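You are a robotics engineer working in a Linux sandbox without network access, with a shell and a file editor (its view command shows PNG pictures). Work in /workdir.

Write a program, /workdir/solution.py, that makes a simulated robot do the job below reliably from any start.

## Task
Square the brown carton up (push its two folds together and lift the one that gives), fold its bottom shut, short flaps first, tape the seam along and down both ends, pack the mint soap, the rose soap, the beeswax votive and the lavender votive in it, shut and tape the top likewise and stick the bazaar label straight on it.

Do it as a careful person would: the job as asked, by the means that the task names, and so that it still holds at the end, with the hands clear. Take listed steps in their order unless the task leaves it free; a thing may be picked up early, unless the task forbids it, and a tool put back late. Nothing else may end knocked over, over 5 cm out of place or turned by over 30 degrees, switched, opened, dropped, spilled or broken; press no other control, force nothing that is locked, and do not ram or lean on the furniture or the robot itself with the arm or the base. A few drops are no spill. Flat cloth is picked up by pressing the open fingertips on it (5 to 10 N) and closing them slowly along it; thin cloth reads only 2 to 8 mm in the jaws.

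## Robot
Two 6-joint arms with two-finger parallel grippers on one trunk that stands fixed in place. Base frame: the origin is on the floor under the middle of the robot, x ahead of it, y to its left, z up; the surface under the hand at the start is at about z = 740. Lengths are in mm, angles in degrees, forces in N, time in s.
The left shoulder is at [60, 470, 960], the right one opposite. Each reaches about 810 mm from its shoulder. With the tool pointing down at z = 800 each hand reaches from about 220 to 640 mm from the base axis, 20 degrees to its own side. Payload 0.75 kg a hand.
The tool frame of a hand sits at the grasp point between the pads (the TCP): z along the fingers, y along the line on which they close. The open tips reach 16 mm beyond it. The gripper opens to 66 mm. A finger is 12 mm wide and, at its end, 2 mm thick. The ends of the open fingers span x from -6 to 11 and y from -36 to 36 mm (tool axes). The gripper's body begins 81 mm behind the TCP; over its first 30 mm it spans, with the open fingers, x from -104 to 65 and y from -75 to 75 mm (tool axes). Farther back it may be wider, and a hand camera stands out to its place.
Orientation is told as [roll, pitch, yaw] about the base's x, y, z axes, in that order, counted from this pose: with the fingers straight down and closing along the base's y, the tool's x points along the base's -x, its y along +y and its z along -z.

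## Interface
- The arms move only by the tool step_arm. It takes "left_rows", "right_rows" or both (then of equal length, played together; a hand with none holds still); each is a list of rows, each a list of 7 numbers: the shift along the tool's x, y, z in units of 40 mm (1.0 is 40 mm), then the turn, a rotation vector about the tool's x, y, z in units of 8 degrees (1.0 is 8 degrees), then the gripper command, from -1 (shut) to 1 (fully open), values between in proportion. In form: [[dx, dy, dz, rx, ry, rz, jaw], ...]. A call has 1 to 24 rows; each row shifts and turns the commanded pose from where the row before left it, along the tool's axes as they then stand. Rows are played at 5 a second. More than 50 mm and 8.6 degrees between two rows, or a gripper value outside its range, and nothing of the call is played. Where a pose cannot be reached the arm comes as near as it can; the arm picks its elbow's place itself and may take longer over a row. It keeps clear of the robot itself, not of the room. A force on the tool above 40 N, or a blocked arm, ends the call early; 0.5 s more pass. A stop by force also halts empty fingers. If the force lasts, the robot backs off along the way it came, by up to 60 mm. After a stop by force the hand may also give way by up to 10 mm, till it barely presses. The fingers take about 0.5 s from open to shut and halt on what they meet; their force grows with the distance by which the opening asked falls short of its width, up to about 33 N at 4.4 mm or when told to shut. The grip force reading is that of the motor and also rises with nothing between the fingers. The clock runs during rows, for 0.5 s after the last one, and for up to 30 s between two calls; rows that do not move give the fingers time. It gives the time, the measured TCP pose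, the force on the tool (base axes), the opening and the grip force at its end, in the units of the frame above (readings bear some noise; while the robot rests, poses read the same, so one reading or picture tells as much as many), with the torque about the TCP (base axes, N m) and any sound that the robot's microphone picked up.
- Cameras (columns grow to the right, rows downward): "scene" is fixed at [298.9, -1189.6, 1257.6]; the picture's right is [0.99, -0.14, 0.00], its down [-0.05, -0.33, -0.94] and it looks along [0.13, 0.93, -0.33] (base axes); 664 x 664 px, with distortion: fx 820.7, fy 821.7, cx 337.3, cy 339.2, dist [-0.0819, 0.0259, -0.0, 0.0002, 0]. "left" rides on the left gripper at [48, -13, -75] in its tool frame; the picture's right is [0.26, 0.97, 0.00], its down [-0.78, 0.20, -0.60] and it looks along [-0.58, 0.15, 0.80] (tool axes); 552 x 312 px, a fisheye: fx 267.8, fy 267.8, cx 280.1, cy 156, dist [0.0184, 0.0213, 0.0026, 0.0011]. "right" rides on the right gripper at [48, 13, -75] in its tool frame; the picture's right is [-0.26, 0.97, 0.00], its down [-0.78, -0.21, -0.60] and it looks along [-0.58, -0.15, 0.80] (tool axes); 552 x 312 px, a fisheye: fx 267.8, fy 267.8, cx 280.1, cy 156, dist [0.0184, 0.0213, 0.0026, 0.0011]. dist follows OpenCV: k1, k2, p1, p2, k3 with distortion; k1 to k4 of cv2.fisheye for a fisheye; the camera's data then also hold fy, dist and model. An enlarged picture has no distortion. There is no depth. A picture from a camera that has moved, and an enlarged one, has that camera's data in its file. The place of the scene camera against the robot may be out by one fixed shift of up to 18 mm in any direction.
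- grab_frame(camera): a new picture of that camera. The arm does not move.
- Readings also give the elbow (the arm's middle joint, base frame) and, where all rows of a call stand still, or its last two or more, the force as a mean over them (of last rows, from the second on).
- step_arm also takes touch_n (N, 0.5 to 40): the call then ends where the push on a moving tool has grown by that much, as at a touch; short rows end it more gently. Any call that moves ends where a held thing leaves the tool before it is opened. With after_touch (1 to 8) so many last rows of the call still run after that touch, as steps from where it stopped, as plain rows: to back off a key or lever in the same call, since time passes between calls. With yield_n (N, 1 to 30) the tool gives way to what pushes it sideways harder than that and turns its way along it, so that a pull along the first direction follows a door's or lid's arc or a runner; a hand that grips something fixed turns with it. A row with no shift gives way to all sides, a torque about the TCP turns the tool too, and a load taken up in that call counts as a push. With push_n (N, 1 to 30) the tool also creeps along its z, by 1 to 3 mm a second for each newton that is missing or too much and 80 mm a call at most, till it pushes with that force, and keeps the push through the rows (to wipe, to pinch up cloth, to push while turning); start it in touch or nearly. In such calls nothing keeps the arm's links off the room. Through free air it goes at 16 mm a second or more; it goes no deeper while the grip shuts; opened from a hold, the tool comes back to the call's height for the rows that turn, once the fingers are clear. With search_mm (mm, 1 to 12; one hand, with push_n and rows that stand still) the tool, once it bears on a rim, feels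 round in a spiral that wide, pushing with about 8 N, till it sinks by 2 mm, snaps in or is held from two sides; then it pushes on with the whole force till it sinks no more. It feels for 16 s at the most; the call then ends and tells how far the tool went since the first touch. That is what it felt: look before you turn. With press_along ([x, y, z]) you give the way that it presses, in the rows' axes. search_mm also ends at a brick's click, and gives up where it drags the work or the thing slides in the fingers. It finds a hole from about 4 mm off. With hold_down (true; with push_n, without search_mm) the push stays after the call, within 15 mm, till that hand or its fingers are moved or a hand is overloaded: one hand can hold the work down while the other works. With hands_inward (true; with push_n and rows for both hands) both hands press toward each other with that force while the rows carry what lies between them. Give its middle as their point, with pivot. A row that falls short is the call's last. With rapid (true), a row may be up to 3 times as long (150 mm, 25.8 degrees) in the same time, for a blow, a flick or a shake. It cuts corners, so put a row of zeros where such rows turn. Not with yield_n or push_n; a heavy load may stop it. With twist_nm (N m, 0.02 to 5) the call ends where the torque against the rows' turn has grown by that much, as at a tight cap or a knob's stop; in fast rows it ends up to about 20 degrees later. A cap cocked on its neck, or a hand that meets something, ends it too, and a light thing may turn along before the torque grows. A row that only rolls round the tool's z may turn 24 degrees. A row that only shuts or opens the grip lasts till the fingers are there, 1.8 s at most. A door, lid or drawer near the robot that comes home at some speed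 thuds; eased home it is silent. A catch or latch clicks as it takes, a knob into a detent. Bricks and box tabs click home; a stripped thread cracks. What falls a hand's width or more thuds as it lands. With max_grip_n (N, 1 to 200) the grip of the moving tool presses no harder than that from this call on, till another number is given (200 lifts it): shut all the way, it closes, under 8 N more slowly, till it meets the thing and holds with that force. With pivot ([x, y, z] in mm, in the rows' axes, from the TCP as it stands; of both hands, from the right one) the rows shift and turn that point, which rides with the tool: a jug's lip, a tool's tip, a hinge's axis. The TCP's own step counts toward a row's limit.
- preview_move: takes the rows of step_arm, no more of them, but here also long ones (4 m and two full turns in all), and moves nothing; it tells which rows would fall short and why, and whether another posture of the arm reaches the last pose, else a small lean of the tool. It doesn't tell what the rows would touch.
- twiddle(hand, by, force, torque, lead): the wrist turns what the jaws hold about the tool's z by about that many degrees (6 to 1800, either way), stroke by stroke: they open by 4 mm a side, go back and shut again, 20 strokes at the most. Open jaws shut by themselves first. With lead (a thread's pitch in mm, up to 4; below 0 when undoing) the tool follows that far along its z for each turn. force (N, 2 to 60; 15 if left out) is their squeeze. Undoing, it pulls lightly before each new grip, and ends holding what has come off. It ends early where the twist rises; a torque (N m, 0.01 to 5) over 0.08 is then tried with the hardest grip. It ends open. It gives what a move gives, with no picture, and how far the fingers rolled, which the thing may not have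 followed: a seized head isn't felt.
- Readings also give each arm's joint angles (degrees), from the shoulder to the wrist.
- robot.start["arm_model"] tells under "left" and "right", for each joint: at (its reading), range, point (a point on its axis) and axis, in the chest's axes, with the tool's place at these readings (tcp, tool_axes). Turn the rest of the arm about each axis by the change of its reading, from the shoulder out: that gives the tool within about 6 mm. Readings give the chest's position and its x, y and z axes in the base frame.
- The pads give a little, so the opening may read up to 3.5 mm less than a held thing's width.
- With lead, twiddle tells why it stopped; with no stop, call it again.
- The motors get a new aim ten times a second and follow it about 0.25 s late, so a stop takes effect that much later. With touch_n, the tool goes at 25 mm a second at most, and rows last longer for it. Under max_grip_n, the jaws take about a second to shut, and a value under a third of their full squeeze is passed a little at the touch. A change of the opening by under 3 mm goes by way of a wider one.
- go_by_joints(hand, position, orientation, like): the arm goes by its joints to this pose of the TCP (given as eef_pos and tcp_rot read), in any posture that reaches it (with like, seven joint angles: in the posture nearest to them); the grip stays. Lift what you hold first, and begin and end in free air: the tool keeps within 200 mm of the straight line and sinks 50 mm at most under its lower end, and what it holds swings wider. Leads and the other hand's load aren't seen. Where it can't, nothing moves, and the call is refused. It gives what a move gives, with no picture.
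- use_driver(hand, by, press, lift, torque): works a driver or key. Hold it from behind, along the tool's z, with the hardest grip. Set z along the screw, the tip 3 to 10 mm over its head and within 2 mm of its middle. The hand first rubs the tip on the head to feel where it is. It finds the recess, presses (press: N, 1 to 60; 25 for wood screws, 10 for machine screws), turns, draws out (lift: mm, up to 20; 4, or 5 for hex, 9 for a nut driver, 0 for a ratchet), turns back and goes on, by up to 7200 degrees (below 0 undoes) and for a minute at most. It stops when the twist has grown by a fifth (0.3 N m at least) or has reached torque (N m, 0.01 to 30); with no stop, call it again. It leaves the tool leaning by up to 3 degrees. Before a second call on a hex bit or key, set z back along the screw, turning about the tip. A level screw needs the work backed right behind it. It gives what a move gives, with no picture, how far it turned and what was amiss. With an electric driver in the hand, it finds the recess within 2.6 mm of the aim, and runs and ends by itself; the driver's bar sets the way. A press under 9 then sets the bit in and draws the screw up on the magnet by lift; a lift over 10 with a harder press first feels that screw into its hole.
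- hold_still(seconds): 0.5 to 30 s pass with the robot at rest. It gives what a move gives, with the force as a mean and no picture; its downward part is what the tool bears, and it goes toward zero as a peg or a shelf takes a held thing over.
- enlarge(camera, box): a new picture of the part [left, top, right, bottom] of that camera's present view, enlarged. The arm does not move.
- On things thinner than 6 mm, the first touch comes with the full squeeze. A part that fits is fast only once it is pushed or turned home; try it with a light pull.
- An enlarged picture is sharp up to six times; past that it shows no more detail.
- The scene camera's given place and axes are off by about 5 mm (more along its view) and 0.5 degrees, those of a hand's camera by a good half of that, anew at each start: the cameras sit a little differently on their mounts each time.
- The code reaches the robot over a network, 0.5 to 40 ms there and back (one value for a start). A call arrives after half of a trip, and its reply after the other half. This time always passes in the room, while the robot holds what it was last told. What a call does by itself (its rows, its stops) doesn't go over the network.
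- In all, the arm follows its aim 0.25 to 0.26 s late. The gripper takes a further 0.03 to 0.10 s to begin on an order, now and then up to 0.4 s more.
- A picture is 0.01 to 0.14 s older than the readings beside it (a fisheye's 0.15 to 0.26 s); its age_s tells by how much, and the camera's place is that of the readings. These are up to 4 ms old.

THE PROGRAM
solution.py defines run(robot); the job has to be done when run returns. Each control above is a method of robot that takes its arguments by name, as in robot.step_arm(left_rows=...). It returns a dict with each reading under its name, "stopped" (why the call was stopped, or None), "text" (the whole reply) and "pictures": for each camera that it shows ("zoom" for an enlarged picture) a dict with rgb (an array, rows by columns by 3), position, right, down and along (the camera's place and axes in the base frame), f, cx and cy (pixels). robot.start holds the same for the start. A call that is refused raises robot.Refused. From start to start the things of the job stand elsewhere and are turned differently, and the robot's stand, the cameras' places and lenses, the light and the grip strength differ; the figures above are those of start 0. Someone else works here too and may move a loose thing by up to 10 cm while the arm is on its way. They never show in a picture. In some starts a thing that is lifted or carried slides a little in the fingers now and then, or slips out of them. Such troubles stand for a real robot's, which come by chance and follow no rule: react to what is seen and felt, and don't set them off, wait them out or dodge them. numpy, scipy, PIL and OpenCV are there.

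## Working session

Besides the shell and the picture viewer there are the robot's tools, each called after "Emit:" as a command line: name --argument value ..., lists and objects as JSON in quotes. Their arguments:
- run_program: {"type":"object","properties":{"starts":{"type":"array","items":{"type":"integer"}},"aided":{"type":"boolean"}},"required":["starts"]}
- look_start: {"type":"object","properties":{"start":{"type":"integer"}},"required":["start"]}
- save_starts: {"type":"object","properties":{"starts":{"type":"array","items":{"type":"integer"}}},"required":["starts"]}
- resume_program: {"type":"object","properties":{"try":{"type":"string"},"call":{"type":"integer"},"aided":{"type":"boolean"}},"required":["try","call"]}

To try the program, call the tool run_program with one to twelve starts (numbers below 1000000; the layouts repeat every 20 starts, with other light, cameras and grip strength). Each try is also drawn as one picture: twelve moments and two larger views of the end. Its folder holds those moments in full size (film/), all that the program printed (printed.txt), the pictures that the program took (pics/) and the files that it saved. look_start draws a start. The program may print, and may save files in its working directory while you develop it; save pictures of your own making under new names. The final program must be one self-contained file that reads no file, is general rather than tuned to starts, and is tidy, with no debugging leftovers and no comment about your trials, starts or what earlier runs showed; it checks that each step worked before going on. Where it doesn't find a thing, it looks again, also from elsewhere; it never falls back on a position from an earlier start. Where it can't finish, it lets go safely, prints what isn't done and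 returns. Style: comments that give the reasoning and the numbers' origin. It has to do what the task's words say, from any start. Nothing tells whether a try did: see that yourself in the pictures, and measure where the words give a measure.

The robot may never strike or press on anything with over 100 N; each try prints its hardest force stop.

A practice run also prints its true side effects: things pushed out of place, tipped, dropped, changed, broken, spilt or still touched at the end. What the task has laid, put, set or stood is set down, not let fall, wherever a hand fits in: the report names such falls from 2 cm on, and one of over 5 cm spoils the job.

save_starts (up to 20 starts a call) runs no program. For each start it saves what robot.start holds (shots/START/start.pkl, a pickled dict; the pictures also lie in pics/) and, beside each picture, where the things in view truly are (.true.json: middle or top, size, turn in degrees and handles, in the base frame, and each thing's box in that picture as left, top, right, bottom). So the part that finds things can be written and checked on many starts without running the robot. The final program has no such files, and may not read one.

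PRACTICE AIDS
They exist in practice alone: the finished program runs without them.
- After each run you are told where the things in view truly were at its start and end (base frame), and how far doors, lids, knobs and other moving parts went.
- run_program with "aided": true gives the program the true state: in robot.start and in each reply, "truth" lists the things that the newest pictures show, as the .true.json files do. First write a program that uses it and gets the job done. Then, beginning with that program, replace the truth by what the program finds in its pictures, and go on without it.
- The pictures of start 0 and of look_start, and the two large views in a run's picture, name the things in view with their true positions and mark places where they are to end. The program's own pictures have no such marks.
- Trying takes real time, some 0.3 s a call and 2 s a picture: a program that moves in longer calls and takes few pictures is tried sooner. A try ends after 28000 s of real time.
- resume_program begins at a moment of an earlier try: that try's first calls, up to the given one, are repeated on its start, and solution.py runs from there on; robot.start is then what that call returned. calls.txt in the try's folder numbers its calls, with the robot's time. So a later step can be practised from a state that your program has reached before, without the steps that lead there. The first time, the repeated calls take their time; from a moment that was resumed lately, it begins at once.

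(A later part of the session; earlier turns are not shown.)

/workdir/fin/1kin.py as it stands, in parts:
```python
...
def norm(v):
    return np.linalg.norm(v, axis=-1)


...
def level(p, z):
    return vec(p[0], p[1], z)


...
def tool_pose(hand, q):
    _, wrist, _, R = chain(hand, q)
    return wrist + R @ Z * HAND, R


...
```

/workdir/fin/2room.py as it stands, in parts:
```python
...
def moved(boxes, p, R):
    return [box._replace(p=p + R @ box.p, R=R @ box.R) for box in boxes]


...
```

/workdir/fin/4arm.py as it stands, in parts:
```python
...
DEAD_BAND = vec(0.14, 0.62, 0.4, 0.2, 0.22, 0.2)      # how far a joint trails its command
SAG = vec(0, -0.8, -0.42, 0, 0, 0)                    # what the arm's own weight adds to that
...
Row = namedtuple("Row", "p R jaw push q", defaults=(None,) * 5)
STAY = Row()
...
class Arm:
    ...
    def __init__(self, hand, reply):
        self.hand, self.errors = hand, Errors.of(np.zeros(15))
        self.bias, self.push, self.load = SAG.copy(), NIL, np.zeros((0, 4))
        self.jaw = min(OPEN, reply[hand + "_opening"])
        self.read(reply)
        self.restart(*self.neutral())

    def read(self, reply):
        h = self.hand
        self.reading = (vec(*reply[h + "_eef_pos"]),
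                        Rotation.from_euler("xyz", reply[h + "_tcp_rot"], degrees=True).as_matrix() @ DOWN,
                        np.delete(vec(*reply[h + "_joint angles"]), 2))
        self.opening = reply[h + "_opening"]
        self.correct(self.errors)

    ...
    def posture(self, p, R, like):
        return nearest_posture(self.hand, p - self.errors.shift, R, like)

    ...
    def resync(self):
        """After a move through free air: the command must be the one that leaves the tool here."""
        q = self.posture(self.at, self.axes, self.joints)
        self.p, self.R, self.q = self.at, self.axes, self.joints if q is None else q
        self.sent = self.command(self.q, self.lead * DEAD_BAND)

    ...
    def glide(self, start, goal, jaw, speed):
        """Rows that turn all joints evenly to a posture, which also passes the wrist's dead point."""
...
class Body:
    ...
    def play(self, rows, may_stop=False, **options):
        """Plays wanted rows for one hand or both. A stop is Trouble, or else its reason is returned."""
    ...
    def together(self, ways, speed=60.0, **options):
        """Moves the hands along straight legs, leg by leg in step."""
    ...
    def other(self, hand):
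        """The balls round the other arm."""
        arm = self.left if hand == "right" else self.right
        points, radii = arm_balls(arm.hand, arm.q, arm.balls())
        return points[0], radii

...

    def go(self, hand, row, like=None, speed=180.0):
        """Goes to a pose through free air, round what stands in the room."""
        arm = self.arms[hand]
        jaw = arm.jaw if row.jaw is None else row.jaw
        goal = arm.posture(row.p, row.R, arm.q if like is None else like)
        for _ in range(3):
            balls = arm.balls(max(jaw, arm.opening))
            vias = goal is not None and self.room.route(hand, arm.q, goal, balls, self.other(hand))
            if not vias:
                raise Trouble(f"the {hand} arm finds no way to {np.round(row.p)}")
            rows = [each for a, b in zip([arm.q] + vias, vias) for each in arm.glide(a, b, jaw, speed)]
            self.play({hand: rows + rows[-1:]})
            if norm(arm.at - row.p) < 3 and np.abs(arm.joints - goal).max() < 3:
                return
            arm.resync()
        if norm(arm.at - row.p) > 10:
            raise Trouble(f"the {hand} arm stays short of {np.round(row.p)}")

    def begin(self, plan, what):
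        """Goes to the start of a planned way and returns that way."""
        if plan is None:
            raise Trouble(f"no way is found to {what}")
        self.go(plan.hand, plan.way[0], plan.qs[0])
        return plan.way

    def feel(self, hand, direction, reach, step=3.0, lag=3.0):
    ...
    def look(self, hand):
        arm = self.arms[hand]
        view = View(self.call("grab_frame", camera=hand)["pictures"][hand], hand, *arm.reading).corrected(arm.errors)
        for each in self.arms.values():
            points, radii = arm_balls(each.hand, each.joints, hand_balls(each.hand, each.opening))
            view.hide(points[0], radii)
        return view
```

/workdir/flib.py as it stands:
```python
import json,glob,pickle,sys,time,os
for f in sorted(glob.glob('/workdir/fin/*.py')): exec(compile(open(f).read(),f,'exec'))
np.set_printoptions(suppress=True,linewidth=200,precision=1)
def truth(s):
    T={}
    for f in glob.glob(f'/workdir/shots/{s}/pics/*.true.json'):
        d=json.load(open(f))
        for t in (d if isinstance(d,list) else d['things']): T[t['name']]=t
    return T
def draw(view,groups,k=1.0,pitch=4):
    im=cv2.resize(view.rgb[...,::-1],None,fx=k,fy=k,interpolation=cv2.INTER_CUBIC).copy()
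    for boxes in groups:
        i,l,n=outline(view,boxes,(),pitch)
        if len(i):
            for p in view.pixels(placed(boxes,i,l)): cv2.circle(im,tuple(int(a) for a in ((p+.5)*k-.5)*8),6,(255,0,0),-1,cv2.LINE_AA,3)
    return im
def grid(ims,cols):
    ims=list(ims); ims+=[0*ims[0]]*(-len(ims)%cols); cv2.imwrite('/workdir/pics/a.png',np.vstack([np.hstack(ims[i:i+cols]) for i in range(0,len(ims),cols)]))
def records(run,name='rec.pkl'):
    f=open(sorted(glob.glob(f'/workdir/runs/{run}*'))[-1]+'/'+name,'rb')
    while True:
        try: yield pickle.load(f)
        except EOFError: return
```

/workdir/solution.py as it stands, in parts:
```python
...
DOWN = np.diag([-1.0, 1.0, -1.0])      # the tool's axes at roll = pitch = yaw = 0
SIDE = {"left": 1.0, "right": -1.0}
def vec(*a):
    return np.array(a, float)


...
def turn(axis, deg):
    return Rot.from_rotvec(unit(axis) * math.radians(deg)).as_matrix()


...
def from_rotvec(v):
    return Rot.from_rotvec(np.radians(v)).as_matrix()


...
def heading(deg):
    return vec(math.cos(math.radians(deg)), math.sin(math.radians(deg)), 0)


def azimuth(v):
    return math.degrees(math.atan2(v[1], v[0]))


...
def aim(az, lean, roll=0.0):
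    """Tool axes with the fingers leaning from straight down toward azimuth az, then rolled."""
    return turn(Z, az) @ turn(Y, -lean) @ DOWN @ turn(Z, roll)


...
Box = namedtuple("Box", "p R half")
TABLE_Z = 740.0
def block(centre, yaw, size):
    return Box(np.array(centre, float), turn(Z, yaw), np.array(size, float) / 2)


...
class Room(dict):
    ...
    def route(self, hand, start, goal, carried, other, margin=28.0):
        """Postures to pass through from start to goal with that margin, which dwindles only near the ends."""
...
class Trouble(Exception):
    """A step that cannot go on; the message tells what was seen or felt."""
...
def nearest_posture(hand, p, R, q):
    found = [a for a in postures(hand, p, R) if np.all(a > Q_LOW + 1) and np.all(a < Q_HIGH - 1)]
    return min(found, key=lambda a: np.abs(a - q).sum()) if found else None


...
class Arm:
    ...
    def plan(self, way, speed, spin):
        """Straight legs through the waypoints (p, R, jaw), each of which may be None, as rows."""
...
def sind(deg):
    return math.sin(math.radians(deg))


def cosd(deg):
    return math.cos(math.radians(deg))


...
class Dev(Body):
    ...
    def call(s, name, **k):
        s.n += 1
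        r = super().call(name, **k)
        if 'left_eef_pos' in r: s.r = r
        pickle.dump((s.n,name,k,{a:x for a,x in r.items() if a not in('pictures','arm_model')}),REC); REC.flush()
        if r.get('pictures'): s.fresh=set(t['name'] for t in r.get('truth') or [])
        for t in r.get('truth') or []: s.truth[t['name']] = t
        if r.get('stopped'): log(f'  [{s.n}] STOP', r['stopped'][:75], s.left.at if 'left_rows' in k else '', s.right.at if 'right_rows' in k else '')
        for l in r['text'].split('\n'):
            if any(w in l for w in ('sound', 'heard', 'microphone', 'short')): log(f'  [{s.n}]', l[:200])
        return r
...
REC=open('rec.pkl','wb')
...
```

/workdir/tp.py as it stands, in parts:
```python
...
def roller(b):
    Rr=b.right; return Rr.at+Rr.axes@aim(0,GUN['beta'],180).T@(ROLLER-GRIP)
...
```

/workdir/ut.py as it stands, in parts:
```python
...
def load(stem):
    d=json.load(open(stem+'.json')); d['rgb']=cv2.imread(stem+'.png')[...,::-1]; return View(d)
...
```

```bash
cd /workdir; python3 - <<'E'
s=open('fin/4arm.py').read()
a=s.index('    def go(self, hand, row'); b=s.index('    def begin(')
s=s[:a]+'''    def go(self, hand, row, like=None, speed=200.0):
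        """Goes to a pose through free air, round what stands in the room."""
        arm = self.arms[hand]
        jaw = arm.jaw if row.jaw is None else row.jaw
        goal = arm.posture(row.p, row.R, arm.q if like is None else like)
        for _ in range(3):
            balls = arm.balls(max(jaw, arm.opening))
            vias = goal is not None and self.room.route(hand, arm.q, goal, balls, self.other(hand))
            if not vias:
                raise Trouble(f"the {hand} arm finds no way to {np.round(row.p)}")
            rows = [each for a, b in zip([arm.q] + vias, vias) for each in arm.glide(a, b, jaw, speed)]
            self.play({hand: rows + rows[-1:]})
            if norm(arm.at - row.p) < 12 and np.abs(arm.joints - goal).max() < 4:
                return
            arm.resync()
        raise Trouble(f"the {hand} arm stays short of {np.round(row.p)}")

    def settle(self, *hands):
        """In free air: takes out what is left between the wanted pose and the true one."""
        for _ in range(3):
            arms = [arm for arm in map(self.arms.get, hands) if norm(arm.p - arm.at) > 1.5]
            if not arms:
                return
            for arm in arms:
                error = arm.q - arm.joints
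                off = np.abs(error) > 0.14
                # Only a joint that was pulled the right way and fell short shows a lasting load.
                arm.bias += np.where(off & (arm.lead * error > 0), np.clip(error, -1, 1), 0)
                arm.lead = np.where(off, np.sign(error), arm.lead)
            self.together({arm.hand: [STAY] for arm in arms})

'''+s[b:]
s=s.replace('''        self.go(plan.hand, plan.way[0], plan.qs[0])
''','''        self.go(plan.hand, plan.way[0], plan.qs[0])
        self.settle(plan.hand)
''')
open('fin/4arm.py','w').write(s)
E
cat > fin/5things.py <<'E'


# ---------------------------------------------------------------- the things, as measured in pictures

LONG, WIDE, FLAP, BOARD = 220.0, 150.0, 75.0, 3.4      # the carton's inside, its flaps' length, its board
HINGES = 47.3, 50.7      # from the middle of a wall to the creases of a short and of a long flap


class Carton:
    """The carton as a tube with x along its long walls and z toward the end that is being worked.

    Sides 0 and 2 face +x and -x and have the short flaps. skew is the angle between the walls;
    folds are the angles of that end's flaps, inward from straight, and then those of the far end's.
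    """

    def __init__(self, p, R, skew=90.0, folds=(0,) * 8):
        self.p, self.R, self.skew, self.folds = p, R, skew, vec(*folds)

    @classmethod
    def lying(cls, x, y, yaw, skew):
        """On a long wall, whose left crease is at x, y, with the bottom flaps toward the robot."""
        u = heading(yaw)
        middle = vec(x, y, TABLE_Z + BOARD) + u * LONG / 2 + (u * cosd(skew) + Z * sind(skew)) * WIDE / 2
        return cls(middle, np.column_stack([u, Z, np.cross(u, Z)]), skew)

    @property
    def yaw(self):
        return azimuth(self.R[:, 0])

    def out(self, k):
        return self.R @ heading(90 * k + (0 if k % 2 else self.skew - 90))

    def wall(self, k):
        to_wall = heading(self.skew) * WIDE if k % 2 else X * LONG
        return self.p + self.R @ to_wall / 2 * (1 if k < 2 else -1) + self.out(k) * BOARD / 2

    def hinge(self, k):
        return self.wall(k) + self.R[:, 2] * HINGES[k % 2]

    @property
    def top(self):
        """The middle of the seam, once the flaps are shut."""
        return self.p + Z * (HINGES[1] + BOARD / 2)

    def sides(self):
        """Each side's wall, its flap at the worked end and its far flap."""
        sides = []
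        for k in range(4):
            R = np.column_stack([self.out(k), np.cross(self.R[:, 2], self.out(k)), self.R[:, 2]])
            width = LONG if k % 2 else WIDE
            sides.append([Box(self.wall(k), R, vec(BOARD / 2, width / 2 + 1, HINGES[k % 2]))])
            for end, fold in ((1, self.folds[k]), (-1, self.folds[k + 4])):
                axes = R @ turn(Y, -end * fold)
                middle = self.wall(k) + (R[:, 2] * HINGES[k % 2] + axes[:, 2] * FLAP / 2) * end
                sides[-1].append(Box(middle, axes, vec(BOARD, width - 3, FLAP) / 2))
        return sides

    def boxes(self):
        return [box for side in self.sides() for box in side]


# A loose thing: its coloured parts, the boxes that it fills, and the turn after which it looks the same.
Kind = namedtuple("Kind", "parts solid period")


def soap(colour):
    """70 long, 46 wide and 26 high, with a paper band round its middle."""
    ends = [block((0, y, 753), 0, (44, 20, 25)) for y in (-24.5, 24.5)]
    return Kind([(colour, ends, [block((0, 0, 753), 0, (47, 28, 27))])], [block((0, 0, 753), 0, (46, 70, 26))], 180)


def votive(colour):
    """48 across and 36 high, with a paper band below its top 10."""
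    top, band = block((0, 0, 771), 0, (48, 48, 10), True), block((0, 0, 753), 0, (48, 48, 25), True)
    return Kind([(colour, [top], [band])], [block((0, 0, 758), 0, (48, 48, 36), True)], 0)


def tape_gun():
    """On its side; x runs along the handle to the roller."""
    handle, roll = block((-90.7, -17.3, 769), 0, (125.5, 22, 34)), block((36, 9, 768), 0, (107, 107, 50), True)
    nose = block((105, -35, 769), 0, (97, 55, 58))
    return Kind([("red", [handle], [roll, block((-15, -17, 760), 0, (30, 40, 50))]), ("tape", [roll], [handle, nose])],
                [handle, block((36, 9, 769), 0, (110, 110, 58), True), nose], 360)


def feeder():
    """x runs along the label, which stands out over the feeder's near edge."""
    label, case = block((0, 0, 815), 0, (114, 76, 0.6)), block((26, 0, 777), 0, (118, 120, 74))
    return Kind([("white", [label], []), ("black", [case], [label])], [label, case], 360)


FLAT = Carton.lying(-185, 0, 0, 2.0).boxes()      # the folded board keeps its walls 2 degrees apart
GOODS = {"beeswax votive": votive("yellow"), "lavender votive": votive("violet"),
         "mint soap": soap("green"), "rose soap": soap("pink")}
KINDS = {"flat carton": Kind([("card", FLAT, [])], FLAT, 180), "tape gun": tape_gun(), "label": feeder(), **GOODS}


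def at_place(boxes, place):
    """Boxes given about the origin, moved to a place (x, y, yaw) on the table."""
    return moved(boxes, level(place, 0), turn(Z, place[2]))
E
cat > fin/6job.py <<'E'


# ---------------------------------------------------------------- finding things

# Looks at the table as (x, y, azimuth, lean, roll): each set turns every joint widely, so that it shows their errors.
SURVEY = {"left": [(470, 60, -100, 75, 180), (440, -100, -60, 30, 90), (470, 60, -80, 45, -90),
                   (450, -300, -80, 45, -90), (470, 60, 0, 60, 180), (470, 60, 60, 30, 90)],
          "right": [(450, -300, 60, 75, 180), (450, -300, 120, 15, 0), (470, 60, 140, 45, 90),
                    (440, -100, 80, 45, 90), (450, -300, 0, 45, 180), (450, -300, -100, 30, -90)]}
# Out of each other's way, with the whole work place in view.
PARK = {"left": Row(vec(310, 290, 1050), aim(-55, 8)), "right": Row(vec(310, -450, 1050), aim(40, 8))}


def looking(hand, target, R, distance):
    """The pose in which a hand's camera has the target in the middle of its picture."""
    return Row(target - R @ (vec(48, -13 * SIDE[hand], -75) + vec(-0.58, 0.15 * SIDE[hand], 0.8) * distance), R)


class Finder(Body):
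    def park(self, *hands):
        for hand in hands:
            self.go(hand, PARK[hand])

    def survey(self):
        self.room["things"] = [block((600, 0, 780), 0, (800, 1400, 80))]
        self.room["far side"] = [block((855, 0, 900), 0, (330, 1400, 400))]
        views = [self.look(hand) for hand in SIDE]
        self.park(*SIDE)
        views += [self.look(hand) for hand in SIDE]
        for hand, looks in SURVEY.items():
            for x, y, *way in looks:
                self.go(hand, looking(hand, vec(x, y, TABLE_Z), aim(*way), 350))
                views.append(self.look(hand))
            self.park(hand)
E
cat > dev.py <<'E'


import pickle, base64, time, zlib
np.set_printoptions(suppress=True, linewidth=200, precision=1)
LOG = open('log.txt', 'w'); REC = open('rec.pkl', 'wb'); VIEWS = open('views.pkl', 'wb')
def log(*a): print(*a, file=LOG, flush=True)
Base = globals().get('Job', Finder)
class Dev(Base):
    def __init__(s, robot):
        s.n = 0; s.truth = {}; s.fresh = set(); s.stage = ''; s.t = 0
        for t in robot.start.get('truth') or []: s.truth[t['name']] = t
        super().__init__(robot)
    def call(s, name, **k):
        s.n += 1
        r = super().call(name, **k); s.t = r.get('t', s.t)
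        pickle.dump((s.n, name, k, {a: x for a, x in r.items() if a not in ('pictures', 'arm_model', 'text')}), REC); REC.flush()
        if r.get('pictures'): s.fresh = set(t['name'] for t in r.get('truth') or [])
        for t in r.get('truth') or []: s.truth[t['name']] = t
        if r.get('stopped'): log(f'  [{s.n}] STOP', r['stopped'][:80])
        if name == 'grab_frame' and k['camera'] != 'scene':
            h = k['camera']
            pickle.dump(dict(n=s.n, stage=s.stage, hand=h, pic=r['pictures'][h], truth=copy.deepcopy(s.truth), fresh=s.fresh,
                             arms={a.hand: (a.reading, a.opening, np.concatenate(a.errors)) for a in s.arms.values()}), VIEWS); VIEWS.flush()
        return r
E
cat > mk.sh <<'E'
#!/bin/bash
cat fin/*.py dev.py "$@" > solution.py; python3 -m py_compile solution.py && echo ok
E
cat > exp.py <<'E'
def run(robot):
    b=Dev(robot); b.survey(); log(b.n,b.t)
E
./mk.sh exp.py
cat > dry.py <<'E'
"""dry.py START: runs solution.py on a kinematic mock (no contacts) to catch errors."""
import sys,os,pickle,runpy,numpy as np
exec(open('/workdir/flib.py').read())
s=int(sys.argv[1]); st=pickle.load(open(f'/workdir/shots/{s}/start.pkl','rb')); st['truth']=list(truth(s).values())
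os.makedirs('/tmp/dry',exist_ok=True); os.chdir('/tmp/dry')
G=runpy.run_path('/workdir/solution.py'); G=G['run'].__globals__
class Mock:
    class Refused(Exception): pass
    def __init__(m):
        m.start=st; m.t=0; m.n=0
        m.q={h:np.delete(np.array(st[h+'_joint angles']),2) for h in SIDE}
        m.c={h:tool_pose(h,m.q[h]+SAG) for h in SIDE}; m.j={h:st[h+'_opening'] for h in SIDE}
    def reply(m,**k):
        r=dict(st); r['pictures']={}; r['text']=''; r['stopped']=None; r['t']=m.t; m.n+=1
        for h in SIDE:
            p,R=tool_pose(h,m.q[h])
            r[h+'_eef_pos']=p; r[h+'_tcp_rot']=Rotation.from_matrix(R@DOWN).as_euler('xyz',degrees=True); r[h+'_joint angles']=np.insert(m.q[h],2,0); r[h+'_opening']=m.j[h]
        r.update(k); return r
    def step_arm(m,**k):
        for h in SIDE:
            for row in k.get(h+'_rows',[]):
                p,R=m.c[h]; m.c[h]=p+R@np.array(row[:3])*40,R@from_rotvec(np.array(row[3:6])*8); m.j[h]=(row[6]+1)*33
                q=nearest_posture(h,*m.c[h],m.q[h])
                if q is not None: m.q[h]=m.q[h]+np.sign(q-SAG-m.q[h])*np.maximum(np.abs(q-SAG-m.q[h])-DEAD_BAND,0)
        m.t+=.5+.2*len(k.get('left_rows') or k.get('right_rows')); return m.reply()
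    def grab_frame(m,camera): return m.reply(pictures={camera:st['pictures'][camera]})
    def enlarge(m,camera,box): return m.reply(pictures={'zoom':st['pictures'][camera]})
    def hold_still(m,seconds): return m.reply()
m=Mock(); t0=time.time(); G['run'](m); print('dry ok',m.n,'calls',round(m.t),'s',round(time.time()-t0)); print(open('log.txt').read())
E
python3 dry.py 0
```

```text
ok
dry ok 43 calls 96 s 1
43 96.09999999999998
```

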